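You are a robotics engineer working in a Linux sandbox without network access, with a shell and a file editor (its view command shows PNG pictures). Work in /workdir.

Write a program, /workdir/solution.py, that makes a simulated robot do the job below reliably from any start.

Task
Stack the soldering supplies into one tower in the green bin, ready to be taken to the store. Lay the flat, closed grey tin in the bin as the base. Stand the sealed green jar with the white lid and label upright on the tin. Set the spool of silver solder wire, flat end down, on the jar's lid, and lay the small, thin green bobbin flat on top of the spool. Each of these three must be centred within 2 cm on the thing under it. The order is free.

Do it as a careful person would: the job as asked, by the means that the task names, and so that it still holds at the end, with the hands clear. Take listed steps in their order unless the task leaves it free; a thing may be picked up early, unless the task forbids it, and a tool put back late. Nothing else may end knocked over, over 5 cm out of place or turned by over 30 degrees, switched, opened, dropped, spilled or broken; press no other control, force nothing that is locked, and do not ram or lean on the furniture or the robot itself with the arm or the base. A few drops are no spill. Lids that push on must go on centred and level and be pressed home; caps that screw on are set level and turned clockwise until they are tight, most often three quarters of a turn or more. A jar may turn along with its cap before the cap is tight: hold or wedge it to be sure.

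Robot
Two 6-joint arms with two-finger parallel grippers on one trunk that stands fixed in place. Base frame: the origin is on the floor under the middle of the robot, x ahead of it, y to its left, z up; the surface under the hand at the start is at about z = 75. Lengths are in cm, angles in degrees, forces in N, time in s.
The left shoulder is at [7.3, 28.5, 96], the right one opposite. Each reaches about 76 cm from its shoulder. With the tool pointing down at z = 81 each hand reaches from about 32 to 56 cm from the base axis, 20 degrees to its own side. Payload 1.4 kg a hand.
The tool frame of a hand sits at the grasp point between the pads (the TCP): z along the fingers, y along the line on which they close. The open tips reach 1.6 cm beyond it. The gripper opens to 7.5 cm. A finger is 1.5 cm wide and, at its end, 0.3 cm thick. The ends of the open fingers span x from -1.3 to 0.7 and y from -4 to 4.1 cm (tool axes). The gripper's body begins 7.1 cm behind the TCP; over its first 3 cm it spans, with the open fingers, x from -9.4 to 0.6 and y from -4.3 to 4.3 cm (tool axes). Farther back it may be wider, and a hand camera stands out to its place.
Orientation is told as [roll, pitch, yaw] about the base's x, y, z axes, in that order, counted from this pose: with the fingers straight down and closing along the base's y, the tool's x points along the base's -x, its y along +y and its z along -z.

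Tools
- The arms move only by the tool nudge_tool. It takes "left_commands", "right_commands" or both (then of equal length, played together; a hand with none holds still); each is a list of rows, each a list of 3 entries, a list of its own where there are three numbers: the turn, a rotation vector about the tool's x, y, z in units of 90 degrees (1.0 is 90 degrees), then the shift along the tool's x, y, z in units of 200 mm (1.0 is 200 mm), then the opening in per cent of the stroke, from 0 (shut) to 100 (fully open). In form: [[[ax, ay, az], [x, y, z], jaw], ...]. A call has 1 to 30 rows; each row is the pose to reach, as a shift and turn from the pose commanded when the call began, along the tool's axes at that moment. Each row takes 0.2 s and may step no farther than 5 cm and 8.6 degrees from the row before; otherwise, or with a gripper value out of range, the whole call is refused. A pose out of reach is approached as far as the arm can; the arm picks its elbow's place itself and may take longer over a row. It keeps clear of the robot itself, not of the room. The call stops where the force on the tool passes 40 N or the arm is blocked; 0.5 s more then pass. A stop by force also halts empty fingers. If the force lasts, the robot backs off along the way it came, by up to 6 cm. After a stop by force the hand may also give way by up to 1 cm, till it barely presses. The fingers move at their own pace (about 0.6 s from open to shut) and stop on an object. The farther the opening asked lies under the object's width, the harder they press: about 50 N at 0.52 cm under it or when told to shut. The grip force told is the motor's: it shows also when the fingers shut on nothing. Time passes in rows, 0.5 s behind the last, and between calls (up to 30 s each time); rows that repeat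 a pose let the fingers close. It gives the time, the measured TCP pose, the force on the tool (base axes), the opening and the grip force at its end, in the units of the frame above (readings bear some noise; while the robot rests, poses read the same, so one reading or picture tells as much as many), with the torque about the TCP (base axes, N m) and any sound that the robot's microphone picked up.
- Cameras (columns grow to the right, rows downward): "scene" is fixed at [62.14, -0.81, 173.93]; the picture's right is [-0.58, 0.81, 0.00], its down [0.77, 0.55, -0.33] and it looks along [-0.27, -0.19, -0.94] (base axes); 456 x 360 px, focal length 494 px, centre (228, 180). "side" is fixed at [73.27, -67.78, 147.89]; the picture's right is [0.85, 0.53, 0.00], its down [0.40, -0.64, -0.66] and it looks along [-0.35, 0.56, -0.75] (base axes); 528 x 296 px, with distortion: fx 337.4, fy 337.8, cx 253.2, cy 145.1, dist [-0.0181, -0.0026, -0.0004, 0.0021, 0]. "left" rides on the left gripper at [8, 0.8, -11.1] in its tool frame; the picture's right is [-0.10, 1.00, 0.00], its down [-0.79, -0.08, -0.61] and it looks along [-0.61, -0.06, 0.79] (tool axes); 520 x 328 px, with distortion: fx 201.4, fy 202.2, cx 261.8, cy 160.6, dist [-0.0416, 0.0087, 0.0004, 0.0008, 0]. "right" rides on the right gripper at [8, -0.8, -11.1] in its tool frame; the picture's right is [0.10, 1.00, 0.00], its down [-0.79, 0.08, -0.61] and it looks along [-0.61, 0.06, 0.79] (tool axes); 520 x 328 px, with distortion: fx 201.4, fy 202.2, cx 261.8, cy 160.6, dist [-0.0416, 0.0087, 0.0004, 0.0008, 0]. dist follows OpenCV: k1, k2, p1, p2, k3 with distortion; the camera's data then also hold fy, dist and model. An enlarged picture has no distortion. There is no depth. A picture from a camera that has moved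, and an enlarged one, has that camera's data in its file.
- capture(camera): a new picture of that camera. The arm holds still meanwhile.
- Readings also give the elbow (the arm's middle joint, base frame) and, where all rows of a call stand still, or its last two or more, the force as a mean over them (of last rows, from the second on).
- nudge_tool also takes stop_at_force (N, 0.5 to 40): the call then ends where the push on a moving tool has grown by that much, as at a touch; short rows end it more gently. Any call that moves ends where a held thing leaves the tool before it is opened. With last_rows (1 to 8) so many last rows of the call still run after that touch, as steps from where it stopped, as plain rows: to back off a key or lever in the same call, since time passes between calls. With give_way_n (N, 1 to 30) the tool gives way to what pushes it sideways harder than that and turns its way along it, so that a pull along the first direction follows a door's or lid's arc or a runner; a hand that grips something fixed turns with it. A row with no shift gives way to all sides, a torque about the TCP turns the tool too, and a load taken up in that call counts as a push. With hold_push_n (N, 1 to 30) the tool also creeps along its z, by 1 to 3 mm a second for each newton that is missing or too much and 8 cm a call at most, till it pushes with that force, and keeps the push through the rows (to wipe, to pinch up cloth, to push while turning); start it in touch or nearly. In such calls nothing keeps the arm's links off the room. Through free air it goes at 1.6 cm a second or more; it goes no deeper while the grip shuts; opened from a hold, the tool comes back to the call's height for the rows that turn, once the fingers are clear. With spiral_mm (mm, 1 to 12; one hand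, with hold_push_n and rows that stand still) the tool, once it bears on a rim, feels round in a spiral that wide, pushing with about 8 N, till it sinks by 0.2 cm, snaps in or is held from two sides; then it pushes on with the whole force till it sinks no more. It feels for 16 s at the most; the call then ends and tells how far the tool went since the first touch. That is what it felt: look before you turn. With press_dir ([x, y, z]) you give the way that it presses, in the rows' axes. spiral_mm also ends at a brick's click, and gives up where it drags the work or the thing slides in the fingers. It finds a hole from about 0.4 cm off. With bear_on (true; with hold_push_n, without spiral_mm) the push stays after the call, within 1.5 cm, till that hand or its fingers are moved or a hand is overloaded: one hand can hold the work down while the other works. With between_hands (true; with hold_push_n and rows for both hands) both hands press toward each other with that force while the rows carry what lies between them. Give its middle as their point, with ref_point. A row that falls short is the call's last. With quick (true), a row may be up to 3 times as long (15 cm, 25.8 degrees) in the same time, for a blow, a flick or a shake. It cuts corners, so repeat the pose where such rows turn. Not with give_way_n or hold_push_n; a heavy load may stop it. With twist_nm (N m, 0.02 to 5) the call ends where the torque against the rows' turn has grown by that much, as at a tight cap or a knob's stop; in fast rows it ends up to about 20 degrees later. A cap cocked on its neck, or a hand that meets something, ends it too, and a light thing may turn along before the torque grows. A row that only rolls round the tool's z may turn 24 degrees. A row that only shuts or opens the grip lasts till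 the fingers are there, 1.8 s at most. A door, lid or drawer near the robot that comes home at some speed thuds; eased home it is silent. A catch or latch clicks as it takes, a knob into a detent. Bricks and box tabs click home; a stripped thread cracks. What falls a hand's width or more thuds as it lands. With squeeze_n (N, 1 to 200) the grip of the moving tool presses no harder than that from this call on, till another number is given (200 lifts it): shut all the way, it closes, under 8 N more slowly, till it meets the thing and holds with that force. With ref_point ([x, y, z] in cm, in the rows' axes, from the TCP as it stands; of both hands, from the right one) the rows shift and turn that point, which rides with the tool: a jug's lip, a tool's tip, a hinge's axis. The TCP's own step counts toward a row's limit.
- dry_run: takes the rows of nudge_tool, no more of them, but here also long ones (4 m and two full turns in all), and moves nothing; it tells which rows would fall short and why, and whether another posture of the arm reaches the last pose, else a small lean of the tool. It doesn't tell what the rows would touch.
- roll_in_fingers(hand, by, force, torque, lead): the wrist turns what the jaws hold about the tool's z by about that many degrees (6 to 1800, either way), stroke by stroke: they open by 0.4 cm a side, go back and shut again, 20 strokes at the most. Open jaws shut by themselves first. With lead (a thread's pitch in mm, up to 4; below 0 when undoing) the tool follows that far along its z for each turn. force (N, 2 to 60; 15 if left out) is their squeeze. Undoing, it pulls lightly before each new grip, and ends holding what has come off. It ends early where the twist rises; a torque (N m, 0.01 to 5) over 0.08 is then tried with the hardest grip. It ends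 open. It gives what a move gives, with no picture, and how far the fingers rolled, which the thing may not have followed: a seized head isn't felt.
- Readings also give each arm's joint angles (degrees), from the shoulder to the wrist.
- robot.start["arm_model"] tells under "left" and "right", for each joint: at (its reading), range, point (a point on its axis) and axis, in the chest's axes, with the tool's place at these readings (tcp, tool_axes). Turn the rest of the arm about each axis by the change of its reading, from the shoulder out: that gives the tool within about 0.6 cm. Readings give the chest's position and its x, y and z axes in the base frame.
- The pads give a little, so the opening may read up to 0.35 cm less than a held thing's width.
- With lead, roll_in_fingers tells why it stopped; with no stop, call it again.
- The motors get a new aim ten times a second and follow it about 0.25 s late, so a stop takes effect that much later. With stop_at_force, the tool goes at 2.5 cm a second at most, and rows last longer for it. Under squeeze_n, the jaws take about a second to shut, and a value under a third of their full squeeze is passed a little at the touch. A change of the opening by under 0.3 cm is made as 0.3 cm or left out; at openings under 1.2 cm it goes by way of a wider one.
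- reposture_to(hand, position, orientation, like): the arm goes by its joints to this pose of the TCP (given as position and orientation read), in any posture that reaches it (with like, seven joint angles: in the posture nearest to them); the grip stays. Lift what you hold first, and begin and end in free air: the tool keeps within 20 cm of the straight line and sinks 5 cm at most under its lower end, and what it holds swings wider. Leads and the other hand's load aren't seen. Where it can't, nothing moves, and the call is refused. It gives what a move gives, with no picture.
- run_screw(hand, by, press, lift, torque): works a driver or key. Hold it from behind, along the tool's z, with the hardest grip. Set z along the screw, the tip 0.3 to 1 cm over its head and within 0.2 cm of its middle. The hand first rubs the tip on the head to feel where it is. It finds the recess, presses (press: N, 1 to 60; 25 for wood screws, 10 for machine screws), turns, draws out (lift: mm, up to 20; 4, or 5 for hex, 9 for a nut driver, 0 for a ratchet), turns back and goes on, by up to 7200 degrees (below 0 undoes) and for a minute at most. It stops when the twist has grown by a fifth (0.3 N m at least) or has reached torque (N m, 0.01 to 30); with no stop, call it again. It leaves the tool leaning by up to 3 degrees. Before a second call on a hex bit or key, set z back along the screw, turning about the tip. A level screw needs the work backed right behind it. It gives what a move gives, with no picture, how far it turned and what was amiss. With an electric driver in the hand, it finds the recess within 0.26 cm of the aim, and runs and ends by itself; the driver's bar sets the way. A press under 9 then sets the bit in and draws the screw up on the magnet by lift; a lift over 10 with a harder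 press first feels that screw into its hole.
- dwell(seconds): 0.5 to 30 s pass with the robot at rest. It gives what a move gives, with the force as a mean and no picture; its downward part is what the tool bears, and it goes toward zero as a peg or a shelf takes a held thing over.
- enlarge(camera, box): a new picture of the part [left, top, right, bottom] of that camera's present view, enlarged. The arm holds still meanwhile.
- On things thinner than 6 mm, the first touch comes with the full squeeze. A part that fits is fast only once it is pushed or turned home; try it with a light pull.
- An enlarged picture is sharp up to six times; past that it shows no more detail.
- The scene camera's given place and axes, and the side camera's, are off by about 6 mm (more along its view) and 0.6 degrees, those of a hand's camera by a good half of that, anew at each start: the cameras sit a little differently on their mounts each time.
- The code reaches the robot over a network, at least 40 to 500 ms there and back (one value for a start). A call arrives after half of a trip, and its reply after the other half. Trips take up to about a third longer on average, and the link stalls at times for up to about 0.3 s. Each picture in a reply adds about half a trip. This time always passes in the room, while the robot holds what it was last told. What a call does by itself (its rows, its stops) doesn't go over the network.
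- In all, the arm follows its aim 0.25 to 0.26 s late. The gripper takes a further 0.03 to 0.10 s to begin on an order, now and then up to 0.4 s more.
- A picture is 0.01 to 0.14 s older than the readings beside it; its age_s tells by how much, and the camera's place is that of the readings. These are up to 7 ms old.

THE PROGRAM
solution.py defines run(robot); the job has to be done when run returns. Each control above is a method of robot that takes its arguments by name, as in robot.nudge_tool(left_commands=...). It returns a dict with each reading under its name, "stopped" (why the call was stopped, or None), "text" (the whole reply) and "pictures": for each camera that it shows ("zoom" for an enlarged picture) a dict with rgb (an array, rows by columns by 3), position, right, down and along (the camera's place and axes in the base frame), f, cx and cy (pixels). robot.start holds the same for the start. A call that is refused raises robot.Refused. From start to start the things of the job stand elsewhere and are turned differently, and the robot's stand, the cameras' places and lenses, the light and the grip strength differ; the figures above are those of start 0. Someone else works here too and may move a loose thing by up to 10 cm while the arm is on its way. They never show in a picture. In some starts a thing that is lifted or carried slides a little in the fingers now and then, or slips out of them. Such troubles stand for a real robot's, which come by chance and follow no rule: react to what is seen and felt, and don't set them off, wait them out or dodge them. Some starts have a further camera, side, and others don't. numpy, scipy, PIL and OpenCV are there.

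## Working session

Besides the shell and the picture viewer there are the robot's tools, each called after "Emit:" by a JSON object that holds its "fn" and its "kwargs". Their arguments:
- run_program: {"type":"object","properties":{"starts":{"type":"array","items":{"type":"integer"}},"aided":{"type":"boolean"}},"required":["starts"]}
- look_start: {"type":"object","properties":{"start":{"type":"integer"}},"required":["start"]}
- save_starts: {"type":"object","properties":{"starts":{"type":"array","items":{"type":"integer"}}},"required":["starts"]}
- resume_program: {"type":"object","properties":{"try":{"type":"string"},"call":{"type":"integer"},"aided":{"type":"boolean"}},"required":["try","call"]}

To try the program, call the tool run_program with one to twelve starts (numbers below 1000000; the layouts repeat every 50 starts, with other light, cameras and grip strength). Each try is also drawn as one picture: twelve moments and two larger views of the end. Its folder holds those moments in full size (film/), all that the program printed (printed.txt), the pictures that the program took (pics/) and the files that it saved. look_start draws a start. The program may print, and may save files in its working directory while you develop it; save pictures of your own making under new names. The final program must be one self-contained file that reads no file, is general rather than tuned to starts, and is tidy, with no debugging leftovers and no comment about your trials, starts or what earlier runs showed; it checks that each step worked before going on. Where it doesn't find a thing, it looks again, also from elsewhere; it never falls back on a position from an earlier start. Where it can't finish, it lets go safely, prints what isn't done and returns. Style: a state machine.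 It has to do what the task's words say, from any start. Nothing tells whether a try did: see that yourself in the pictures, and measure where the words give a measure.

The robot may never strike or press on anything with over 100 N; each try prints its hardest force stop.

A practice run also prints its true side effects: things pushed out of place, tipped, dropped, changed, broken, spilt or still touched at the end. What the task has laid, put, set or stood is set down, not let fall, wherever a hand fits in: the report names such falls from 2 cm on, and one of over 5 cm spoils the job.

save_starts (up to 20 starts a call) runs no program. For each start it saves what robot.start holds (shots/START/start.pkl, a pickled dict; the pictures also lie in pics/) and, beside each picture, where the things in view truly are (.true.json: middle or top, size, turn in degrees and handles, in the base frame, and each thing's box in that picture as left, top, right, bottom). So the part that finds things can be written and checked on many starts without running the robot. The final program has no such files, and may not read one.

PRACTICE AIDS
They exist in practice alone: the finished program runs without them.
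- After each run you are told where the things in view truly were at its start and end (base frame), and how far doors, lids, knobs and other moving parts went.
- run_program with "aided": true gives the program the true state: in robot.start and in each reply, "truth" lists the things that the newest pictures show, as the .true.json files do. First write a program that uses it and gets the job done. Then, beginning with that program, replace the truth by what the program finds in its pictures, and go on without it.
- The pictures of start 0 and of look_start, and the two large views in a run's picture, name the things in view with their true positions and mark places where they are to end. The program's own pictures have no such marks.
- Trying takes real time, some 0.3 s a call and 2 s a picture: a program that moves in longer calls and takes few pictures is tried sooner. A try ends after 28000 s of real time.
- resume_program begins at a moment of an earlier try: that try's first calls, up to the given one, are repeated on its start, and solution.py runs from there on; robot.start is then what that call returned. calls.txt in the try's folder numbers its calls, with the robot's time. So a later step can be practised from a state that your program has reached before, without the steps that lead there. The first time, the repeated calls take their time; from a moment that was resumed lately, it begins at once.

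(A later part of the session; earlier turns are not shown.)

View /workdir/pics/ends_035.png

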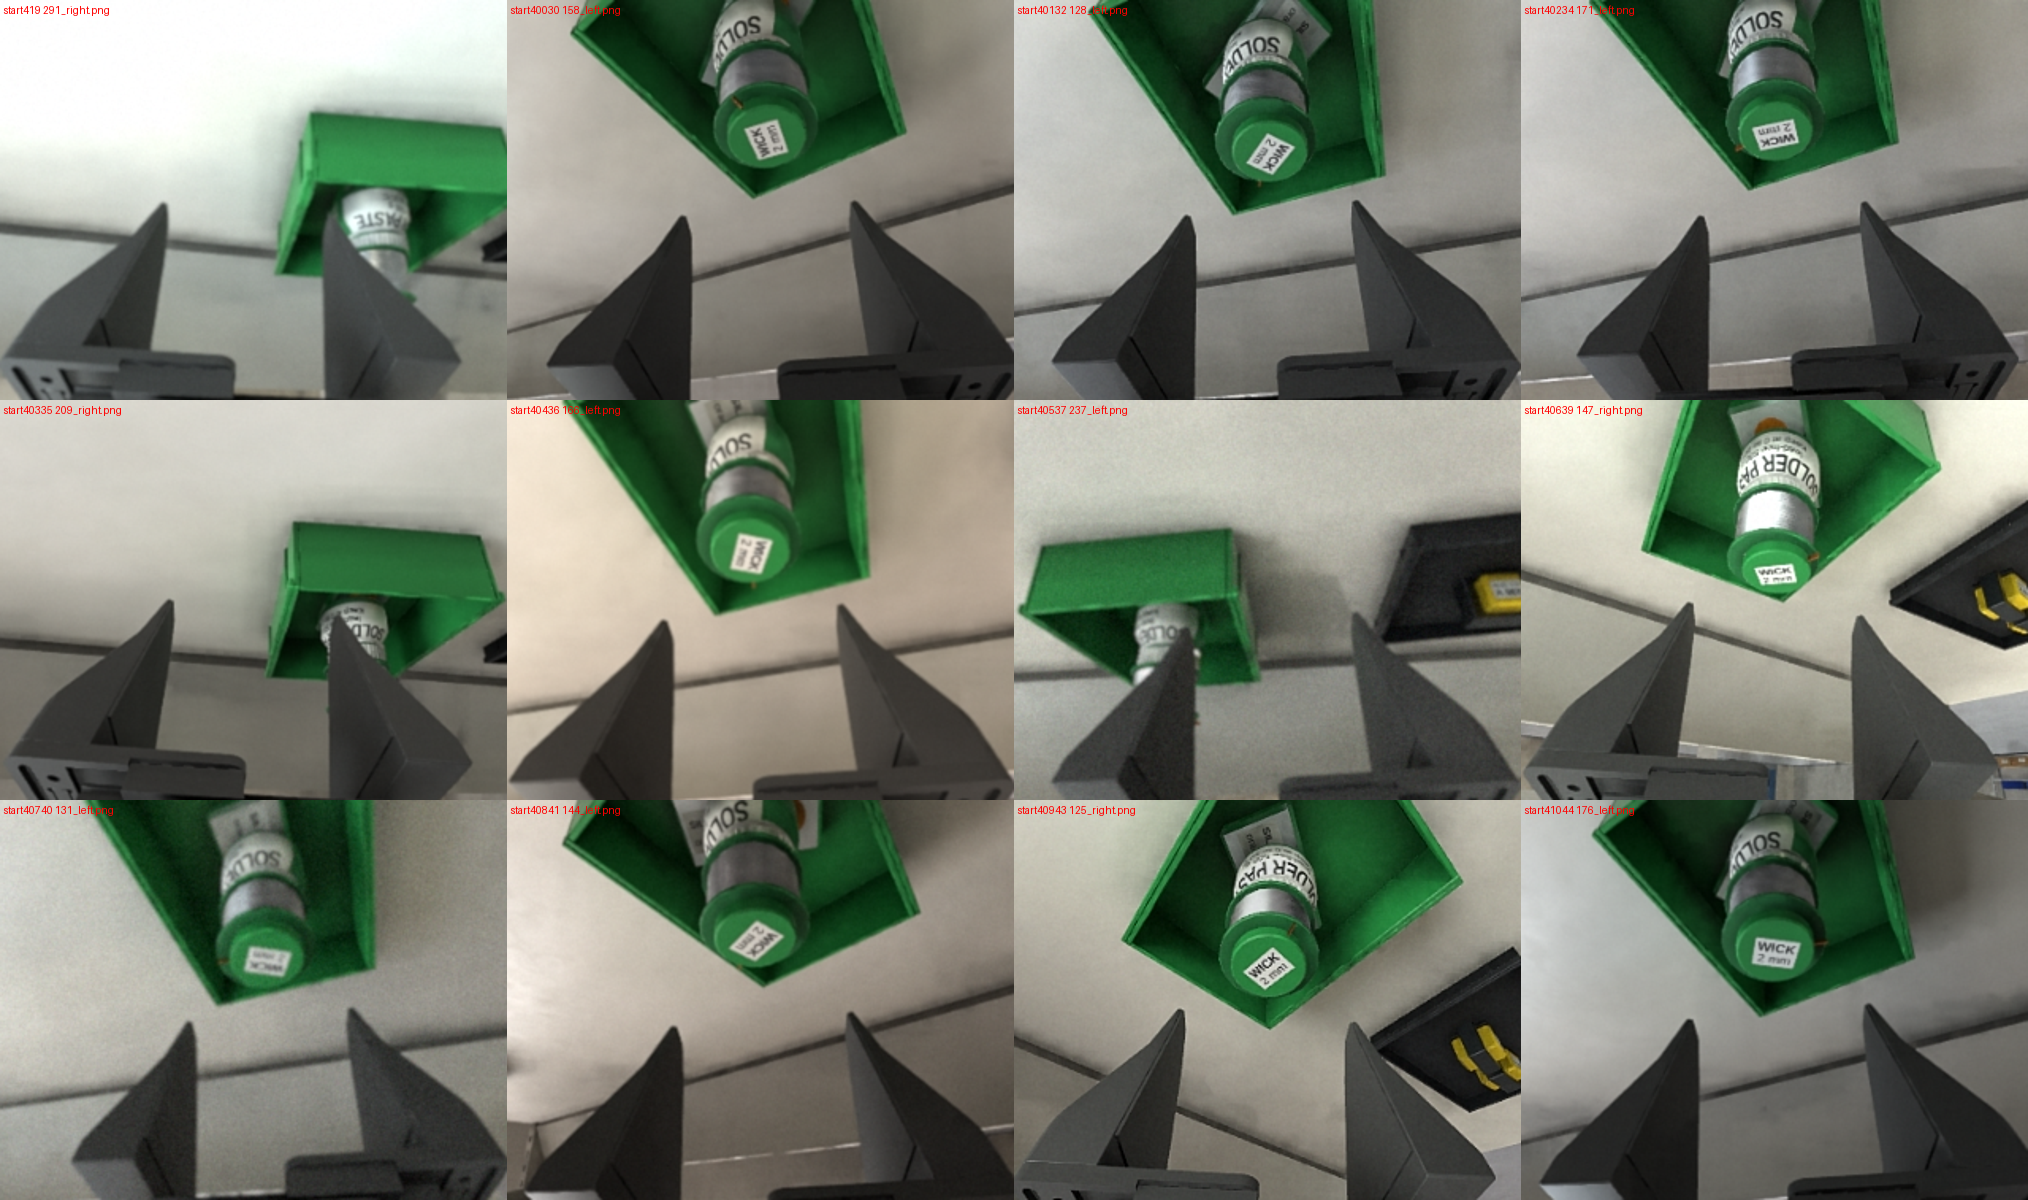

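Emit:
{"fn": "run_program", "kwargs": {"starts": [42045,42147,42248,42305,42419,42531,42601,42711,42821,42922,43037,43135]}}

```text
start 42045: the program ran to its end; ended at 222 s after 145 calls; force stops 0; side effects: none; picture: runs/036_start42045/film.png
truly, at the start (base frame, cm): desiccant tin middle [51.2, -4.2, 75.7], turned 67.0 degrees; green pass bin 901 top [50.0, 19.4, 75.4], turned -86.0 degrees; cold paste jar middle [32.0, 17.4, 78.0], turned -30.0 degrees; solder spool middle [29.4, 35.6, 77.0], turned 106.0 degrees; solder wick bobbin middle [23.1, -5.6, 75.4], turned -147.0 degrees; lid middle [32.0, 17.4, 80.6], turned -30.0 degrees; green pass bin middle [50.0, 19.4, 78.0], turned -86.0 degrees; small transformer middle [45.3, 51.0, 77.7], turned -88.0 degrees; pin headers box middle [45.0, -70.0, 78.0], turned -60.0 degrees; black antistatic tray middle [45.0, 54.4, 76.2], turned -83.0 degrees; small transformer middle [44.8, 57.9, 77.7], turned -79.0 degrees
truly, at the end (base frame, cm): desiccant tin middle [48.3, 19.3, 76.1], turned -56.0 degrees; green pass bin 901 top [50.0, 19.4, 75.4], turned -86.0 degrees; cold paste jar middle [48.0, 19.6, 79.8], turned -20.0 degrees; solder spool middle [47.8, 19.6, 85.1], turned 39.0 degrees; solder wick bobbin middle [47.9, 19.7, 87.6], turned -82.0 degrees; small transformer middle [45.3, 51.0, 77.7], turned -88.0 degrees; small transformer middle [44.8, 57.9, 77.7], turned -79.0 degrees; black antistatic tray middle [45.0, 54.4, 76.2], turned -83.0 degrees; pin headers box middle [45.0, -70.0, 78.0], turned -60.0 degrees; lid middle [48.0, 19.6, 82.4], turned -20.0 degrees; green pass bin middle [50.0, 19.4, 78.0], turned -86.0 degrees
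GRASP: the tin is not under the hand
The tower stands in the bin.

start 42147: the program ran to its end; ended at 219 s after 143 calls; force stops 0; side effects: none; picture: runs/036_start42147/film.png
truly, at the start (base frame, cm): desiccant tin middle [52.8, -1.1, 75.7], turned -103.0 degrees; green pass bin 901 top [55.0, 24.5, 75.4], turned -86.0 degrees; cold paste jar middle [37.0, 22.5, 78.0], turned -30.0 degrees; solder spool middle [29.6, 37.0, 77.0], turned -52.0 degrees; solder wick bobbin middle [30.3, 3.8, 75.4], turned -12.0 degrees; lid middle [37.0, 22.5, 80.6], turned -30.0 degrees; small transformer middle [50.3, 56.1, 77.7], turned -88.0 degrees; green pass bin middle [55.0, 24.5, 78.0], turned -86.0 degrees; black antistatic tray middle [50.0, 59.5, 76.2], turned -83.0 degrees; small transformer middle [49.8, 63.0, 77.7], turned -79.0 degrees; pin headers box middle [50.0, -65.0, 78.0], turned -60.0 degrees
truly, at the end (base frame, cm): desiccant tin middle [52.9, 24.3, 76.1], turned 124.0 degrees; green pass bin 901 top [55.0, 24.5, 75.4], turned -86.0 degrees; cold paste jar middle [52.4, 24.5, 79.8], turned -23.0 degrees; solder spool middle [52.0, 24.4, 85.1], turned -103.0 degrees; solder wick bobbin middle [51.7, 24.6, 87.6], turned 26.0 degrees; small transformer middle [50.3, 56.1, 77.7], turned -88.0 degrees; black antistatic tray middle [50.0, 59.5, 76.2], turned -83.0 degrees; small transformer middle [49.8, 63.0, 77.7], turned -79.0 degrees; pin headers box middle [50.0, -65.0, 78.0], turned -60.0 degrees; lid middle [52.4, 24.5, 82.4], turned -23.0 degrees; green pass bin middle [55.0, 24.5, 78.0], turned -86.0 degrees
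GRASP: the tin is not under the hand
The tower stands in the bin.

start 42248: the program ran to its end; ended at 215 s after 131 calls; force stops 0; side effects: none; picture: runs/036_start42248/film.png
truly, at the start (base frame, cm): desiccant tin middle [58.3, -21.2, 75.7], turned 146.0 degrees; green pass bin 901 top [60.0, 10.4, 75.4], turned -86.0 degrees; cold paste jar middle [42.0, 8.4, 78.0], turned -30.0 degrees; solder spool middle [42.9, 23.5, 77.0], turned -154.0 degrees; solder wick bobbin middle [45.8, -7.7, 75.4], turned 59.0 degrees; lid middle [42.0, 8.4, 80.6], turned -30.0 degrees; green pass bin middle [60.0, 10.4, 78.0], turned -86.0 degrees; small transformer middle [55.3, 42.0, 77.7], turned -88.0 degrees; black antistatic tray middle [55.0, 45.4, 76.2], turned -83.0 degrees; small transformer middle [54.8, 48.9, 77.7], turned -79.0 degrees; pin headers box middle [55.0, -70.0, 78.0], turned -60.0 degrees
truly, at the end (base frame, cm): desiccant tin middle [58.1, 10.5, 76.1], turned 135.0 degrees; green pass bin 901 top [60.0, 10.4, 75.4], turned -86.0 degrees; cold paste jar middle [57.8, 10.7, 79.8], turned -34.0 degrees; solder spool middle [57.8, 10.5, 85.1], turned -164.0 degrees; solder wick bobbin middle [57.6, 10.8, 87.6], turned 81.0 degrees; small transformer middle [54.8, 48.9, 77.7], turned -79.0 degrees; small transformer middle [55.3, 42.0, 77.7], turned -88.0 degrees; black antistatic tray middle [55.0, 45.4, 76.2], turned -83.0 degrees; pin headers box middle [55.0, -70.0, 78.0], turned -60.0 degrees
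The tower stands in the bin.

start 42305: the program ran to its end; ended at 421 s after 242 calls; force stops 0; side effects: none; picture: runs/036_start42305/film.png
truly, at the start (base frame, cm): desiccant tin middle [78.4, -21.2, 75.7], turned -44.0 degrees; green pass bin 901 top [72.1, 5.0, 75.4], turned -86.0 degrees; cold paste jar middle [54.1, 3.0, 78.0], turned -30.0 degrees; solder spool middle [43.7, 14.2, 77.0], turned -101.0 degrees; solder wick bobbin middle [45.7, -4.3, 75.4], turned 160.0 degrees; lid middle [54.1, 3.0, 80.6], turned -30.0 degrees; pin headers box middle [50.0, -70.0, 78.0], turned -60.0 degrees
truly, at the end (base frame, cm): desiccant tin middle [68.3, 5.6, 76.1], turned 4.0 degrees; green pass bin 901 top [69.9, 5.7, 75.4], turned -86.0 degrees; cold paste jar middle [68.3, 5.8, 79.8], turned 2.0 degrees; solder spool middle [68.1, 5.8, 85.1], turned -87.0 degrees; solder wick bobbin middle [68.0, 6.4, 87.6], turned -167.0 degrees; pin headers box middle [50.0, -70.0, 78.0], turned -60.0 degrees
RESULT RAKE bank -60.0 from [ 78.  -23.1] planned [-0.6 -6.7] got [-2.1 -8. ]
RESULT RAKE bank -52.0 from [ 75.9 -31.1] planned [-1.7 -2.9] got [-3.7 -4.3]
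RESULT RAKE bank -52.0 from [ 72.2 -35.4] planned [-5.  -6.3] got [-5.1 -7.5]
RESULT RAKE bank 52.0 from [ 67.1 -42.9] planned [-6.4  4.1] got [-8.8  3.4]
The tower stands in the bin.

start 42419: the program ran to its end; ended at 391 s after 236 calls; force stops 0; side effects: none; picture: runs/036_start42419/film.png
truly, at the start (base frame, cm): desiccant tin middle [65.5, -24.1, 75.7], turned 56.0 degrees; green pass bin 901 top [64.3, 5.0, 75.4], turned -86.0 degrees; cold paste jar middle [46.3, 3.0, 78.0], turned -30.0 degrees; solder spool middle [39.7, 12.3, 77.0], turned -79.0 degrees; solder wick bobbin middle [48.8, -13.0, 75.4], turned -42.0 degrees; lid middle [46.3, 3.0, 80.6], turned -30.0 degrees; pin headers box middle [40.0, -70.0, 78.0], turned -60.0 degrees; green pass bin middle [64.3, 5.0, 78.0], turned -86.0 degrees; small transformer middle [59.6, 36.6, 77.7], turned -88.0 degrees; black antistatic tray middle [59.3, 40.0, 76.2], turned -83.0 degrees
truly, at the end (base frame, cm): desiccant tin middle [60.3, 5.3, 76.1], turned 67.0 degrees; green pass bin 901 top [61.9, 5.4, 75.4], turned -85.0 degrees; cold paste jar middle [60.1, 5.3, 79.8], turned -29.0 degrees; solder spool middle [59.8, 4.8, 85.1], turned -89.0 degrees; solder wick bobbin middle [59.4, 4.7, 87.6], turned -24.0 degrees; pin headers box middle [40.0, -70.0, 78.0], turned -60.0 degrees; small transformer middle [59.1, 43.5, 77.7], turned -79.0 degrees; black antistatic tray middle [59.3, 40.0, 76.2], turned -83.0 degrees; small transformer middle [59.6, 36.6, 77.7], turned -88.0 degrees
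RESULT RAKE bank -52.0 from [ 65.6 -24. ] planned [-4.9  0.5] got [-5.   6.6]
RESULT RAKE bank 52.0 from [ 60.6 -17.4] planned [-5.5 -5.3] got [-5.8 -6.5]
The tower stands in the bin.

start 42531: the program ran to its end; ended at 342 s after 186 calls; force stops 0; side effects: none; picture: runs/036_start42531/film.png
truly, at the start (base frame, cm): desiccant tin middle [74.6, -14.3, 75.7], turned -83.0 degrees; green pass bin 901 top [66.2, 5.0, 75.4], turned -86.0 degrees; cold paste jar middle [48.2, 3.0, 78.0], turned -30.0 degrees; solder spool middle [39.1, 19.5, 77.0], turned -124.0 degrees; solder wick bobbin middle [41.7, -18.1, 75.4], turned 96.0 degrees; lid middle [48.2, 3.0, 80.6], turned -30.0 degrees; pin headers box middle [50.0, -70.0, 78.0], turned -60.0 degrees; green pass bin middle [66.2, 5.0, 78.0], turned -86.0 degrees; small transformer middle [61.5, 36.6, 77.7], turned -88.0 degrees
truly, at the end (base frame, cm): desiccant tin middle [61.5, 4.7, 76.1], turned -178.0 degrees; green pass bin 901 top [63.5, 4.7, 75.4], turned -87.0 degrees; cold paste jar middle [61.3, 4.5, 79.8], turned -7.0 degrees; solder spool middle [60.9, 3.8, 85.1], turned -166.0 degrees; solder wick bobbin middle [60.6, 3.7, 87.6], turned 93.0 degrees; pin headers box middle [50.0, -70.0, 78.0], turned -60.0 degrees; small transformer middle [61.0, 43.5, 77.7], turned -79.0 degrees; black antistatic tray middle [61.2, 40.0, 76.2], turned -83.0 degrees; small transformer middle [61.5, 36.6, 77.7], turned -88.0 degrees
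RESULT RAKE bank -60.0 from [ 74.7 -14.4] planned [-7.   0.1] got [-8.1 -0.6]
RESULT RAKE bank 52.0 from [ 66.5 -15.1] planned [-7.3  2.9] got [-8.   3.2]
RESULT RAKE bank 0.0 from [ 58.5 -11.9] planned [-4.  -2.8] got [-5.3 -3. ]
The tower stands in the bin.

start 42601: the program ran to its end; ended at 239 s after 143 calls; force stops 0; side effects: none; picture: runs/036_start42601/film.png
truly, at the start (base frame, cm): desiccant tin middle [69.7, -13.3, 75.7], turned 42.0 degrees; green pass bin 901 top [61.2, 5.0, 75.4], turned -86.0 degrees; cold paste jar middle [43.2, 3.0, 78.0], turned -30.0 degrees; solder spool middle [35.0, 20.0, 77.0], turned 7.0 degrees; solder wick bobbin middle [35.6, -14.9, 75.4], turned 22.0 degrees; lid middle [43.2, 3.0, 80.6], turned -30.0 degrees; pin headers box middle [50.0, -70.0, 78.0], turned -60.0 degrees; green pass bin middle [61.2, 5.0, 78.0], turned -86.0 degrees
truly, at the end (base frame, cm): desiccant tin middle [59.7, 5.1, 76.1], turned 4.0 degrees; cold paste jar middle [59.5, 5.2, 79.8], turned 24.0 degrees; solder spool middle [59.5, 5.0, 85.1], turned 16.0 degrees; solder wick bobbin middle [59.2, 5.3, 87.6], turned 69.0 degrees; small transformer middle [56.0, 43.5, 77.7], turned -79.0 degrees; pin headers box middle [50.0, -70.0, 78.0], turned -60.0 degrees; black antistatic tray middle [56.2, 40.0, 76.2], turned -83.0 degrees; small transformer middle [56.5, 36.6, 77.7], turned -88.0 degrees
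RESULT RAKE bank -52.0 from [ 70.  -13.3] planned [-6.4 -4.1] got [-7.  -5.7]
The tower stands in the bin.

start 42711: the program ran to its end; ended at 190 s after 114 calls; force stops 0; side effects: none; picture: runs/036_start42711/film.png
truly, at the start (base frame, cm): desiccant tin middle [45.3, -3.0, 75.7], turned 31.0 degrees; green pass bin 901 top [50.0, 22.2, 75.4], turned -86.0 degrees; cold paste jar middle [32.0, 20.2, 78.0], turned -30.0 degrees; solder spool middle [33.1, 35.2, 77.0], turned -90.0 degrees; solder wick bobbin middle [23.7, -3.9, 75.4], turned -162.0 degrees; lid middle [32.0, 20.2, 80.6], turned -30.0 degrees; green pass bin middle [50.0, 22.2, 78.0], turned -86.0 degrees; small transformer middle [45.3, 53.8, 77.7], turned -88.0 degrees; black antistatic tray middle [45.0, 57.2, 76.2], turned -83.0 degrees; small transformer middle [44.8, 60.7, 77.7], turned -79.0 degrees; pin headers box middle [45.0, -70.0, 78.0], turned -60.0 degrees
truly, at the end (base frame, cm): desiccant tin middle [50.1, 22.1, 76.1], turned -55.0 degrees; green pass bin 901 top [50.0, 22.2, 75.4], turned -86.0 degrees; cold paste jar middle [49.8, 22.2, 79.8], turned -3.0 degrees; solder spool middle [49.7, 22.0, 85.1], turned -49.0 degrees; solder wick bobbin middle [49.8, 22.1, 87.6], turned -16.0 degrees; small transformer middle [45.3, 53.8, 77.7], turned -88.0 degrees; small transformer middle [44.8, 60.7, 77.7], turned -79.0 degrees; black antistatic tray middle [45.0, 57.2, 76.2], turned -83.0 degrees; pin headers box middle [45.0, -70.0, 78.0], turned -60.0 degrees; lid middle [49.8, 22.2, 82.4], turned -3.0 degrees; green pass bin middle [50.0, 22.2, 78.0], turned -86.0 degrees
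The tower stands in the bin.

start 42821: the program ran to its end; ended at 201 s after 122 calls; force stops 0; side effects: none; picture: runs/036_start42821/film.png
truly, at the start (base frame, cm): desiccant tin middle [71.0, -27.6, 75.7], turned -158.0 degrees; green pass bin 901 top [60.0, -7.5, 75.4], turned -86.0 degrees; cold paste jar middle [42.0, -9.5, 78.0], turned -30.0 degrees; solder spool middle [36.9, 12.3, 77.0], turned -12.0 degrees; solder wick bobbin middle [38.6, -34.0, 75.4], turned 158.0 degrees; lid middle [42.0, -9.5, 80.6], turned -30.0 degrees; small transformer middle [55.3, 24.1, 77.7], turned -88.0 degrees; green pass bin middle [60.0, -7.5, 78.0], turned -86.0 degrees; black antistatic tray middle [55.0, 27.5, 76.2], turned -83.0 degrees; small transformer middle [54.8, 31.0, 77.7], turned -79.0 degrees
truly, at the end (base frame, cm): desiccant tin middle [58.6, -7.4, 76.1], turned -127.0 degrees; green pass bin 901 top [60.0, -7.5, 75.4], turned -86.0 degrees; cold paste jar middle [58.4, -7.6, 79.8], turned -36.0 degrees; solder spool middle [58.2, -7.6, 85.1], turned -36.0 degrees; solder wick bobbin middle [58.0, -7.6, 87.6], turned -174.0 degrees; pin headers box middle [55.0, -65.0, 78.0], turned -60.0 degrees; small transformer middle [54.8, 31.0, 77.7], turned -79.0 degrees; black antistatic tray middle [55.0, 27.5, 76.2], turned -83.0 degrees; small transformer middle [55.3, 24.1, 77.7], turned -88.0 degrees
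RESULT RAKE bank -52.0 from [ 71.1 -28.2] planned [-7.4 -1.6] got [-8.6 -3. ]
The tower stands in the bin.

start 42922: the program ran to its end; ended at 342 s after 182 calls; force stops 0; side effects: none; picture: runs/036_start42922/film.png
truly, at the start (base frame, cm): desiccant tin middle [64.0, 1.3, 75.7], turned 51.0 degrees; green pass bin 901 top [55.0, 18.7, 75.4], turned -86.0 degrees; cold paste jar middle [37.0, 16.7, 78.0], turned -30.0 degrees; solder spool middle [30.8, 33.4, 77.0], turned -146.0 degrees; solder wick bobbin middle [44.8, -8.1, 75.4], turned -102.0 degrees; lid middle [37.0, 16.7, 80.6], turned -30.0 degrees; green pass bin middle [55.0, 18.7, 78.0], turned -86.0 degrees; small transformer middle [50.3, 50.3, 77.7], turned -88.0 degrees; black antistatic tray middle [50.0, 53.7, 76.2], turned -83.0 degrees; small transformer middle [49.8, 57.2, 77.7], turned -79.0 degrees; pin headers box middle [50.0, -75.0, 78.0], turned -60.0 degrees
truly, at the end (base frame, cm): desiccant tin middle [53.4, 18.6, 76.1], turned -56.0 degrees; green pass bin 901 top [55.0, 18.7, 75.4], turned -86.0 degrees; cold paste jar middle [53.3, 18.7, 79.8], turned -20.0 degrees; solder spool middle [53.1, 18.7, 85.1], turned -121.0 degrees; solder wick bobbin middle [53.1, 18.8, 87.6], turned -71.0 degrees; small transformer middle [50.3, 50.3, 77.7], turned -88.0 degrees; small transformer middle [49.8, 57.2, 77.7], turned -79.0 degrees; black antistatic tray middle [50.0, 53.7, 76.2], turned -83.0 degrees; pin headers box middle [50.0, -75.0, 78.0], turned -60.0 degrees; lid middle [53.3, 18.7, 82.4], turned -20.0 degrees
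RESULT RAKE bank 52.0 from [63.4  0. ] planned [-3.5 -3.3] got [-2.8 -4.1]
GRASP: the tin is not under the hand
The tower stands in the bin.

start 43037: the program ran to its end; ended at 357 s after 200 calls; force stops 0; side effects: none; picture: runs/036_start43037/film.png
truly, at the start (base frame, cm): desiccant tin middle [66.9, -7.7, 75.7], turned 76.0 degrees; green pass bin 901 top [78.1, 10.0, 75.4], turned -86.0 degrees; cold paste jar middle [60.1, 8.0, 78.0], turned -30.0 degrees; solder spool middle [54.7, 25.5, 77.0], turned 105.0 degrees; solder wick bobbin middle [51.4, -4.3, 75.4], turned 25.0 degrees; lid middle [60.1, 8.0, 80.6], turned -30.0 degrees; pin headers box middle [55.0, -65.0, 78.0], turned -60.0 degrees
truly, at the end (base frame, cm): desiccant tin middle [74.5, 10.6, 76.1], turned 5.0 degrees; cold paste jar middle [74.4, 10.8, 79.8], turned -25.0 degrees; solder spool middle [74.2, 10.7, 85.1], turned 154.0 degrees; solder wick bobbin middle [74.0, 11.0, 87.6], turned 45.0 degrees; pin headers box middle [55.0, -65.0, 78.0], turned -60.0 degrees
RESULT RAKE bank 52.0 from [67.6 -8.1] planned [-4.1  1.7] got [-6.   1.3]
The tower stands in the bin.

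start 43135: the program ran to its end; ended at 342 s after 203 calls; force stops 0; side effects: none; picture: runs/036_start43135/film.png
truly, at the start (base frame, cm): desiccant tin middle [71.4, -20.8, 75.7], turned -137.0 degrees; green pass bin 901 top [76.6, 0.0, 75.4], turned -86.0 degrees; cold paste jar middle [58.6, -2.0, 78.0], turned -30.0 degrees; solder spool middle [60.4, 14.2, 77.0], turned -178.0 degrees; solder wick bobbin middle [56.0, -18.8, 75.4], turned 100.0 degrees; lid middle [58.6, -2.0, 80.6], turned -30.0 degrees
truly, at the end (base frame, cm): desiccant tin middle [74.1, 0.3, 76.1], turned -174.0 degrees; green pass bin 901 top [74.2, -0.1, 75.4], turned -85.0 degrees; cold paste jar middle [74.0, 0.2, 79.8], turned -30.0 degrees; solder spool middle [74.0, 0.1, 85.1], turned 170.0 degrees; solder wick bobbin middle [73.7, 0.0, 87.6], turned 115.0 degrees; pin headers box middle [55.0, -75.0, 78.0], turned -60.0 degrees
RESULT RAKE bank 52.0 from [ 71.2 -20.4] planned [-2.5  3.7] got [-1.8  4. ]
The tower stands in the bin.
```

```bash
cd /workdir && for s in 42045 42147 42922; do grep -B6 -A0 "not under the hand" runs/036_start$s/debug.txt | cut -c1-170 | grep -E "look|GRASP"; grep -E "^\[survey" runs/036_start$s/debug.txt | grep -oE "tin\[[^]]*\]"; done; grep -A22 -m1 "tin: push" runs/036_start42419/debug.txt | cut -c1-190
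```

```text
  #13 look [ 0.3 -0.5 -0.7] [-0.2 -0.2  0.6] bin m0.98 s0.6 | tin m0.90 s1.0 | spo m0.75 s0.7 | jar m0.93 s1.0 | tra? m0.00 s0.2
  #16 look [-0.  -0.  -0.1] [0.1 0.  0.1] bin m0.99 s0.5 | tin? m0.12 s1.0 | spo m0.56 s0.6 | jar m0.92 s1.0
GRASP: the tin is not under the hand
tin[51.  -4.1 75. ]
tin[ 46.1 -12.7  75. ]
  #11 look [ 0.   0.5 -0. ] [-0.7  0.8 -0.3] bin m0.98 s0.7 | tra m0.94 s0.5 | tin m0.86 s1.0 | spo m0.78 s0.5 | bob m0.97 s0.9 | jar m0.88 s0.7
  #14 look [-0.  0. -0.] [-0.1 -0.1 -0. ] bin m0.95 s0.7 | tin? m0.11 s1.0 | spo? m0.56 s0.3 | bob m0.70 s0.4 | jar m0.87 s0.3
GRASP: the tin is not under the hand
tin[52.9  0.2 75. ]
tin[50.1 -6.8 75. ]
  #50 look [ 0.  -0.1  0. ] [-0.4  0.3 -0.1] bin m0.99 s0.5 | bob m0.94 s0.2 | tin m0.87 s1.0
  #53 look [-0.   0.   0.1] [-0.  0. -0.] bin m0.88 s0.4 | bob m0.80 s0.4 | tin? m0.06 s1.0
GRASP: the tin is not under the hand
tin[63.4  0.  75. ]
tin[56.4 -9.7 75. ]
right hand, tin: push it to where it can be gripped
[choose -> APPROACH] t=128 cpu=24 cost 22.8 take [ 69. -24.  77.  76.   0. -52.] leave [ 63. -23.  77.  76.   0. -52.]
  #73 l to(1) [26. 50. 95. 35.  5.  0.] err [-0.  -0.  -0.1] 0.3 lead [0.  0.1 0. ] [-0.3  0.1 -0.1]
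  #74 r to(1) [ 55.1 -25.3  86.9  76.3   0.  -52. ] err [-0.3 -0.  -0.3] 0.7 lead [-0.   0.2 -0.5] [-0.1  0.4  0.6]
  #75 look [ 0.1  0.1 -0.1] [-0.3  0.4  0.2] tin m0.95 s1.0 | bob? m0.00 s0.1
  #76 jaws 0.0 -> 0.00 F18.3 z86.28
  #77 r to(2) [ 69.  -23.8  80.   76.4  -0.  -52. ] err [-0.1  0.   0.1] 0.3 lead [ 0.1 -0.2 -0.7] [-0.2  0.9  0.5]
  #78 r to(1) [ 69.  -23.8  78.7  76.4  -0.  -52. ] err [ 0.   0.  -0.1] 0.6 lead [ 0.  -0.2 -0.6] [-0.1  0.4  0.2]
  #79 look [0. 0. 0.] [0. 0. 0.] tin? m0.20 s0.8
  #80 r to(1) [ 69.  -23.8  78.3  76.4  -0.  -52. ] err [0.  0.1 0.1] 0.4 lead [-0.  -0.3 -0.6] [-0.1  0.1 -0. ]
  #81 r to(1) [ 69.  -23.8  77.2  76.4  -0.  -52. ] err [-0.  -0.  -0.1] 0.2 lead [ 0.  -0.3 -0.5] [ 0.  -0.1 -0.2]
  #82 r to(1) [ 69.  -23.8  76.6  76.4  -0.  -52. ] err [ 0. -0.  0.] 0.2 lead [-0.  -0.2 -0.5] [ 0.  -0.2 -0.2]
  #83 r to(1) [ 62.3 -22.7  76.6  76.5  -0.  -51.8] err [ 0.7 -0.3 -0.1] 1.8 lead [-0.7  0.1 -0.5] [-0.3  1.5  0.1]
  #84 r to(1) [ 63.  -23.   80.5  75.1   1.2 -53.5] err [-0.2  0.  -0.4] 0.7 lead [-0.1  0.1  0.7] [ 0.4 -0.5  0. ]
  #85 r to(2) [ 52.9 -24.1  84.9  76.3   0.  -36.4] err [-0.  0. -0.] 0.2 lead [0.3 0.  0.7] [ 0.7 -0.9 -0. ]
  #86 look [-0. -0.  0.] [-0.1  0.   0. ] tin m0.95 s1.0 | jar m0.90 s0.4
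RESULT RAKE bank -52.0 from [ 65.6 -24. ] planned [-4.9  0.5] got [-5.   6.6]
[check -> CHOOSE] t=162 cpu=25 tin[ 60.6 -17.4  75. ]
right hand, tin: push it to where it can be gripped
[choose -> APPROACH] t=162 cpu=31 cost 11.6 take [ 64. -14.  77. -56.   0.  52.] leave [ 59. -21.  77. -56.   0.  52.]
  #88 r to(5) [ 54.9 -16.7  86.9 -56.5   0.   52. ] err [-0.   0.  -0.1] 0.4 lead [ 0.3  0.1 -0.1] [ 0.2 -0.5 -0.2]
  #89 look [ 0.2 -0.1 -0.1] [-0.6 -0.7 -0.5] tin m0.94 s0.8 | bob m0.96 s0.7
  #90 jaws 0.0 -> 0.00 F45.7 z86.79
```

Emit:
{"fn": "run_program", "kwargs": {"starts": [50002,50103,50204,50306,50407,50508,50609,50710,50812,50913,51014,51116]}}

```text
start 50002: the program ran to its end; ended at 164 s after 106 calls; force stops 0; side effects: none; picture: runs/037_start50002/film.png
truly, at the start (base frame, cm): desiccant tin middle [53.3, -36.4, 75.7], turned 89.0 degrees; green pass bin 901 top [55.0, -10.2, 75.4], turned -86.0 degrees; cold paste jar middle [37.0, -12.2, 78.0], turned -30.0 degrees; solder spool middle [34.0, 5.9, 77.0], turned -85.0 degrees; solder wick bobbin middle [31.8, -35.4, 75.4], turned 130.0 degrees; lid middle [37.0, -12.2, 80.6], turned -30.0 degrees; green pass bin middle [55.0, -10.2, 78.0], turned -86.0 degrees; small transformer middle [50.3, 21.4, 77.7], turned -88.0 degrees; black antistatic tray middle [50.0, 24.8, 76.2], turned -83.0 degrees; pin headers box middle [50.0, -70.0, 78.0], turned -60.0 degrees; small transformer middle [49.8, 28.3, 77.7], turned -79.0 degrees
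truly, at the end (base frame, cm): desiccant tin middle [53.2, -10.1, 76.1], turned -126.0 degrees; green pass bin 901 top [55.0, -10.2, 75.4], turned -86.0 degrees; cold paste jar middle [53.4, -10.1, 79.8], turned -41.0 degrees; solder spool middle [53.2, -10.4, 85.1], turned -116.0 degrees; solder wick bobbin middle [53.0, -10.4, 87.6], turned -164.0 degrees; pin headers box middle [50.0, -70.0, 78.0], turned -60.0 degrees; small transformer middle [49.8, 28.3, 77.7], turned -79.0 degrees; black antistatic tray middle [50.0, 24.8, 76.2], turned -83.0 degrees; small transformer middle [50.3, 21.4, 77.7], turned -88.0 degrees
The tower stands in the bin.

start 50103: the program ran to its end; ended at 360 s after 191 calls; force stops 0; side effects: none; picture: runs/037_start50103/film.png
truly, at the start (base frame, cm): desiccant tin middle [61.1, -21.4, 75.7], turned -136.0 degrees; green pass bin 901 top [69.4, 5.0, 75.4], turned -86.0 degrees; cold paste jar middle [51.4, 3.0, 78.0], turned -30.0 degrees; solder spool middle [47.4, 15.0, 77.0], turned -133.0 degrees; solder wick bobbin middle [47.9, -7.0, 75.4], turned -153.0 degrees; lid middle [51.4, 3.0, 80.6], turned -30.0 degrees; pin headers box middle [50.0, -70.0, 78.0], turned -60.0 degrees; green pass bin middle [69.4, 5.0, 78.0], turned -86.0 degrees
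truly, at the end (base frame, cm): desiccant tin middle [65.4, 4.7, 76.1], turned -114.0 degrees; green pass bin 901 top [67.0, 4.9, 75.4], turned -85.0 degrees; cold paste jar middle [65.3, 4.5, 79.8], turned -31.0 degrees; solder spool middle [65.0, 4.5, 85.1], turned -98.0 degrees; solder wick bobbin middle [64.7, 4.3, 87.6], turned 162.0 degrees; pin headers box middle [50.0, -70.0, 78.0], turned -60.0 degrees; small transformer middle [64.2, 43.5, 77.7], turned -79.0 degrees; black antistatic tray middle [64.4, 40.0, 76.2], turned -83.0 degrees; small transformer middle [64.7, 36.6, 77.7], turned -88.0 degrees
The tower stands in the bin.

start 50204: the program ran to its end; ended at 184 s after 124 calls; force stops 0; side effects: none; picture: runs/037_start50204/film.png
truly, at the start (base frame, cm): desiccant tin middle [66.4, -35.9, 75.7], turned 143.0 degrees; green pass bin 901 top [55.0, -15.8, 75.4], turned -86.0 degrees; cold paste jar middle [37.0, -17.8, 78.0], turned -30.0 degrees; solder spool middle [35.2, -4.3, 77.0], turned 156.0 degrees; solder wick bobbin middle [45.6, -32.2, 75.4], turned 139.0 degrees; lid middle [37.0, -17.8, 80.6], turned -30.0 degrees; small transformer middle [50.3, 15.8, 77.7], turned -88.0 degrees; green pass bin middle [55.0, -15.8, 78.0], turned -86.0 degrees; black antistatic tray middle [50.0, 19.2, 76.2], turned -83.0 degrees; small transformer middle [49.8, 22.7, 77.7], turned -79.0 degrees
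truly, at the end (base frame, cm): desiccant tin middle [53.7, -16.2, 76.1], turned -116.0 degrees; green pass bin 901 top [55.0, -15.8, 75.4], turned -86.0 degrees; cold paste jar middle [53.6, -16.3, 79.8], turned -35.0 degrees; solder spool middle [53.5, -16.6, 85.1], turned 122.0 degrees; solder wick bobbin middle [53.3, -16.6, 87.6], turned 158.0 degrees; pin headers box middle [50.0, -75.0, 78.0], turned -60.0 degrees; small transformer middle [49.8, 22.7, 77.7], turned -79.0 degrees; black antistatic tray middle [50.0, 19.2, 76.2], turned -83.0 degrees; small transformer middle [50.3, 15.8, 77.7], turned -88.0 degrees
RESULT RAKE bank 52.0 from [ 67.1 -35.8] planned [-7.2 -3.2] got [-7.7 -3.5]
The tower stands in the bin.

start 50306: the program ran to its end; ended at 187 s after 125 calls; force stops 0; side effects: none; picture: runs/037_start50306/film.png
truly, at the start (base frame, cm): desiccant tin middle [54.5, 2.0, 75.7], turned 42.0 degrees; green pass bin 901 top [55.0, 17.3, 75.4], turned -86.0 degrees; cold paste jar middle [37.0, 15.3, 78.0], turned -30.0 degrees; solder spool middle [43.2, 33.2, 77.0], turned 87.0 degrees; solder wick bobbin middle [36.4, 4.4, 75.4], turned 149.0 degrees; lid middle [37.0, 15.3, 80.6], turned -30.0 degrees; small transformer middle [50.3, 48.9, 77.7], turned -88.0 degrees; green pass bin middle [55.0, 17.3, 78.0], turned -86.0 degrees; black antistatic tray middle [50.0, 52.3, 76.2], turned -83.0 degrees; small transformer middle [49.8, 55.8, 77.7], turned -79.0 degrees; pin headers box middle [50.0, -70.0, 78.0], turned -60.0 degrees
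truly, at the end (base frame, cm): desiccant tin middle [53.4, 17.2, 76.1], turned -46.0 degrees; cold paste jar middle [53.4, 17.6, 79.8], turned -22.0 degrees; solder spool middle [53.2, 17.4, 85.1], turned 22.0 degrees; solder wick bobbin middle [53.1, 17.6, 87.6], turned 175.0 degrees; small transformer middle [50.3, 48.9, 77.7], turned -88.0 degrees; small transformer middle [49.8, 55.8, 77.7], turned -79.0 degrees; black antistatic tray middle [50.0, 52.3, 76.2], turned -83.0 degrees; pin headers box middle [50.0, -70.0, 78.0], turned -60.0 degrees; lid middle [53.4, 17.6, 82.4], turned -22.0 degrees
CARRY: the right arm stopped in row 9 (right hand): the held thing left the tool; the commanded pose is now the measured one
The tower stands in the bin.

start 50407: the program ran to its end; ended at 180 s after 107 calls; force stops 0; side effects: none; picture: runs/037_start50407/film.png
truly, at the start (base frame, cm): desiccant tin middle [52.1, -16.1, 75.7], turned 91.0 degrees; green pass bin 901 top [55.3, 5.0, 75.4], turned -86.0 degrees; cold paste jar middle [37.3, 3.0, 78.0], turned -30.0 degrees; solder spool middle [36.7, 16.6, 77.0], turned 132.0 degrees; solder wick bobbin middle [41.0, -13.1, 75.4], turned -162.0 degrees; lid middle [37.3, 3.0, 80.6], turned -30.0 degrees; green pass bin middle [55.3, 5.0, 78.0], turned -86.0 degrees; small transformer middle [50.6, 36.6, 77.7], turned -88.0 degrees; black antistatic tray middle [50.3, 40.0, 76.2], turned -83.0 degrees; small transformer middle [50.1, 43.5, 77.7], turned -79.0 degrees; pin headers box middle [55.0, -70.0, 78.0], turned -60.0 degrees
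truly, at the end (base frame, cm): desiccant tin middle [53.6, 5.3, 76.1], turned 64.0 degrees; green pass bin 901 top [55.3, 5.0, 75.4], turned -86.0 degrees; cold paste jar middle [53.6, 5.1, 79.8], turned -40.0 degrees; solder spool middle [53.8, 4.6, 85.1], turned 111.0 degrees; solder wick bobbin middle [53.8, 4.8, 87.6], turned -138.0 degrees; small transformer middle [50.1, 43.5, 77.7], turned -79.0 degrees; black antistatic tray middle [50.3, 40.0, 76.2], turned -83.0 degrees; small transformer middle [50.6, 36.6, 77.7], turned -88.0 degrees; pin headers box middle [55.0, -70.0, 78.0], turned -60.0 degrees
The tower stands in the bin.

start 50508: the program ran to its end; ended at 212 s after 130 calls; force stops 0; side effects: none; picture: runs/037_start50508/film.png
truly, at the start (base frame, cm): desiccant tin middle [57.0, -10.2, 75.7], turned 42.0 degrees; green pass bin 901 top [50.0, 12.3, 75.4], turned -86.0 degrees; cold paste jar middle [32.0, 10.3, 78.0], turned -30.0 degrees; solder spool middle [26.6, 29.0, 77.0], turned -57.0 degrees; solder wick bobbin middle [34.1, -6.7, 75.4], turned -68.0 degrees; lid middle [32.0, 10.3, 80.6], turned -30.0 degrees; green pass bin middle [50.0, 12.3, 78.0], turned -86.0 degrees; small transformer middle [45.3, 43.9, 77.7], turned -88.0 degrees; black antistatic tray middle [45.0, 47.3, 76.2], turned -83.0 degrees; small transformer middle [44.8, 50.8, 77.7], turned -79.0 degrees; pin headers box middle [45.0, -70.0, 78.0], turned -60.0 degrees
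truly, at the end (base frame, cm): desiccant tin middle [50.1, 12.4, 76.1], turned -56.0 degrees; green pass bin 901 top [50.0, 12.3, 75.4], turned -86.0 degrees; cold paste jar middle [50.1, 12.6, 79.8], turned -12.0 degrees; solder spool middle [50.0, 12.6, 85.1], turned -17.0 degrees; solder wick bobbin middle [49.8, 12.8, 87.6], turned -37.0 degrees; small transformer middle [44.8, 50.8, 77.7], turned -79.0 degrees; small transformer middle [45.3, 43.9, 77.7], turned -88.0 degrees; black antistatic tray middle [45.0, 47.3, 76.2], turned -83.0 degrees; pin headers box middle [45.0, -70.0, 78.0], turned -60.0 degrees
The tower stands in the bin.

start 50609: the program ran to its end; ended at 206 s after 112 calls; force stops 0; side effects: none; picture: runs/037_start50609/film.png
truly, at the start (base frame, cm): desiccant tin middle [50.1, -15.6, 75.7], turned -3.0 degrees; green pass bin 901 top [58.5, 10.0, 75.4], turned -86.0 degrees; cold paste jar middle [40.5, 8.0, 78.0], turned -30.0 degrees; solder spool middle [36.0, 19.0, 77.0], turned -18.0 degrees; solder wick bobbin middle [33.5, -10.5, 75.4], turned 49.0 degrees; lid middle [40.5, 8.0, 80.6], turned -30.0 degrees; green pass bin middle [58.5, 10.0, 78.0], turned -86.0 degrees; small transformer middle [53.8, 41.6, 77.7], turned -88.0 degrees; black antistatic tray middle [53.5, 45.0, 76.2], turned -83.0 degrees; pin headers box middle [50.0, -65.0, 78.0], turned -60.0 degrees; small transformer middle [53.3, 48.5, 77.7], turned -79.0 degrees
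truly, at the end (base frame, cm): desiccant tin middle [58.8, 10.0, 76.1], turned -6.0 degrees; green pass bin 901 top [58.5, 10.0, 75.4], turned -86.0 degrees; cold paste jar middle [58.7, 10.2, 79.8], turned -3.0 degrees; solder spool middle [58.5, 10.2, 85.1], turned -3.0 degrees; solder wick bobbin middle [58.6, 10.1, 87.6], turned 99.0 degrees; pin headers box middle [50.0, -65.0, 78.0], turned -60.0 degrees; small transformer middle [53.3, 48.5, 77.7], turned -79.0 degrees; small transformer middle [53.8, 41.6, 77.7], turned -88.0 degrees; black antistatic tray middle [53.5, 45.0, 76.2], turned -83.0 degrees
The tower stands in the bin.

start 50710: the program ran to its end; ended at 194 s after 130 calls; force stops 0; side effects: none; picture: runs/037_start50710/film.png
truly, at the start (base frame, cm): desiccant tin middle [51.1, -25.4, 75.7], turned -41.0 degrees; green pass bin 901 top [55.0, 0.8, 75.4], turned -86.0 degrees; cold paste jar middle [37.0, -1.2, 78.0], turned -30.0 degrees; solder spool middle [36.3, 10.0, 77.0], turned -69.0 degrees; solder wick bobbin middle [35.8, -19.7, 75.4], turned 107.0 degrees; lid middle [37.0, -1.2, 80.6], turned -30.0 degrees; green pass bin middle [55.0, 0.8, 78.0], turned -86.0 degrees; small transformer middle [50.3, 32.4, 77.7], turned -88.0 degrees; black antistatic tray middle [50.0, 35.8, 76.2], turned -83.0 degrees; small transformer middle [49.8, 39.3, 77.7], turned -79.0 degrees
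truly, at the end (base frame, cm): desiccant tin middle [53.4, 0.8, 76.1], turned 64.0 degrees; cold paste jar middle [53.4, 0.7, 79.8], turned -40.0 degrees; solder spool middle [53.0, 1.0, 85.1], turned -70.0 degrees; solder wick bobbin middle [53.0, 1.3, 87.6], turned 134.0 degrees; small transformer middle [49.8, 39.3, 77.7], turned -79.0 degrees; black antistatic tray middle [50.0, 35.8, 76.2], turned -83.0 degrees; small transformer middle [50.3, 32.4, 77.7], turned -88.0 degrees; pin headers box middle [50.0, -70.0, 78.0], turned -60.0 degrees
CARRY: the right arm stopped in row 6 (right hand): the held thing left the tool; the commanded pose is now the measured one
The tower stands in the bin.

start 50812: the program ran to its end; ended at 185 s after 122 calls; force stops 0; side effects: none; picture: runs/037_start50812/film.png
truly, at the start (base frame, cm): desiccant tin middle [35.9, 13.1, 75.7], turned -54.0 degrees; green pass bin 901 top [50.0, 29.6, 75.4], turned -86.0 degrees; cold paste jar middle [32.0, 27.6, 78.0], turned -30.0 degrees; solder spool middle [23.8, 36.9, 77.0], turned 157.0 degrees; solder wick bobbin middle [32.8, 2.6, 75.4], turned -85.0 degrees; lid middle [32.0, 27.6, 80.6], turned -30.0 degrees; green pass bin middle [50.0, 29.6, 78.0], turned -86.0 degrees; small transformer middle [45.3, 61.2, 77.7], turned -88.0 degrees
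truly, at the end (base frame, cm): desiccant tin middle [48.3, 29.5, 76.1], turned 4.0 degrees; green pass bin 901 top [50.0, 29.6, 75.4], turned -86.0 degrees; cold paste jar middle [48.0, 29.6, 79.8], turned -11.0 degrees; solder spool middle [47.6, 29.6, 85.1], turned 76.0 degrees; solder wick bobbin middle [47.6, 29.6, 87.6], turned -18.0 degrees; small transformer middle [45.3, 61.2, 77.7], turned -88.0 degrees; pin headers box middle [45.0, -65.0, 78.0], turned -60.0 degrees; black antistatic tray middle [45.0, 64.6, 76.2], turned -83.0 degrees; small transformer middle [44.8, 68.1, 77.7], turned -79.0 degrees; lid middle [48.0, 29.6, 82.4], turned -11.0 degrees; green pass bin middle [50.0, 29.6, 78.0], turned -86.0 degrees
GRASP: the bobbin is not under the hand
The tower stands in the bin.

start 50913: the program ran to its end; ended at 405 s after 210 calls; force stops 0; side effects: none; picture: runs/037_start50913/film.png
truly, at the start (base frame, cm): desiccant tin middle [61.2, -21.3, 75.7], turned 32.0 degrees; green pass bin 901 top [70.5, 0.0, 75.4], turned -86.0 degrees; cold paste jar middle [52.5, -2.0, 78.0], turned -30.0 degrees; solder spool middle [50.6, 7.2, 77.0], turned -112.0 degrees; solder wick bobbin middle [44.8, -12.8, 75.4], turned -52.0 degrees; lid middle [52.5, -2.0, 80.6], turned -30.0 degrees; small transformer middle [65.8, 31.6, 77.7], turned -88.0 degrees
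truly, at the end (base frame, cm): desiccant tin middle [66.3, 0.3, 76.1], turned 65.0 degrees; green pass bin 901 top [67.7, 0.1, 75.4], turned -85.0 degrees; cold paste jar middle [66.2, 0.6, 79.8], turned -34.0 degrees; solder spool middle [65.3, 1.2, 85.1], turned -51.0 degrees; solder wick bobbin middle [65.2, 1.1, 87.6], turned -56.0 degrees; pin headers box middle [55.0, -75.0, 78.0], turned -60.0 degrees; small transformer middle [65.3, 38.5, 77.7], turned -79.0 degrees; black antistatic tray middle [65.5, 35.0, 76.2], turned -83.0 degrees
GRASP: the right arm stopped in row 8 (right hand): the held thing left the tool; the commanded pose is now the measured one
The tower stands in the bin.

start 51014: the program ran to its end; ended at 237 s after 148 calls; force stops 0; side effects: none; picture: runs/037_start51014/film.png
truly, at the start (base frame, cm): desiccant tin middle [59.9, -8.9, 75.7], turned 126.0 degrees; green pass bin 901 top [55.0, 17.4, 75.4], turned -86.0 degrees; cold paste jar middle [37.0, 15.4, 78.0], turned -30.0 degrees; solder spool middle [47.2, 32.5, 77.0], turned 24.0 degrees; solder wick bobbin middle [45.2, -5.2, 75.4], turned -13.0 degrees; lid middle [37.0, 15.4, 80.6], turned -30.0 degrees; green pass bin middle [55.0, 17.4, 78.0], turned -86.0 degrees; small transformer middle [50.3, 49.0, 77.7], turned -88.0 degrees; black antistatic tray middle [50.0, 52.4, 76.2], turned -83.0 degrees; pin headers box middle [50.0, -70.0, 78.0], turned -60.0 degrees; small transformer middle [49.8, 55.9, 77.7], turned -79.0 degrees
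truly, at the end (base frame, cm): desiccant tin middle [53.2, 17.2, 76.1], turned 134.0 degrees; green pass bin 901 top [55.0, 17.4, 75.4], turned -86.0 degrees; cold paste jar middle [53.0, 17.2, 79.8], turned -64.0 degrees; solder spool middle [52.7, 17.2, 85.1], turned 5.0 degrees; solder wick bobbin middle [52.5, 17.5, 87.6], turned 14.0 degrees; small transformer middle [50.3, 49.0, 77.7], turned -88.0 degrees; small transformer middle [49.8, 55.9, 77.7], turned -79.0 degrees; black antistatic tray middle [50.0, 52.4, 76.2], turned -83.0 degrees; pin headers box middle [50.0, -70.0, 78.0], turned -60.0 degrees; lid middle [53.0, 17.2, 82.4], turned -64.0 degrees
GRASP: the left arm stopped in row 8 (left hand): the held thing left the tool; the commanded pose is now the measured one
The tower stands in the bin.

start 51116: the program ran to its end; ended at 200 s after 132 calls; force stops 0; side effects: none; picture: runs/037_start51116/film.png
truly, at the start (base frame, cm): desiccant tin middle [62.9, -16.9, 75.7], turned 10.0 degrees; green pass bin 901 top [60.0, 9.2, 75.4], turned -86.0 degrees; cold paste jar middle [42.0, 7.2, 78.0], turned -30.0 degrees; solder spool middle [37.3, 29.3, 77.0], turned 176.0 degrees; solder wick bobbin middle [39.1, -2.6, 75.4], turned 122.0 degrees; lid middle [42.0, 7.2, 80.6], turned -30.0 degrees; green pass bin middle [60.0, 9.2, 78.0], turned -86.0 degrees; small transformer middle [55.3, 40.8, 77.7], turned -88.0 degrees
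truly, at the end (base frame, cm): desiccant tin middle [58.4, 9.3, 76.1], turned -56.0 degrees; green pass bin 901 top [60.0, 9.2, 75.4], turned -86.0 degrees; cold paste jar middle [58.1, 9.6, 79.8], turned -19.0 degrees; solder spool middle [57.7, 9.5, 85.1], turned 155.0 degrees; solder wick bobbin middle [57.6, 9.7, 87.6], turned 145.0 degrees; small transformer middle [54.8, 47.7, 77.7], turned -79.0 degrees; small transformer middle [55.3, 40.8, 77.7], turned -88.0 degrees; black antistatic tray middle [55.0, 44.2, 76.2], turned -83.0 degrees; pin headers box middle [55.0, -75.0, 78.0], turned -60.0 degrees
The tower stands in the bin.
```

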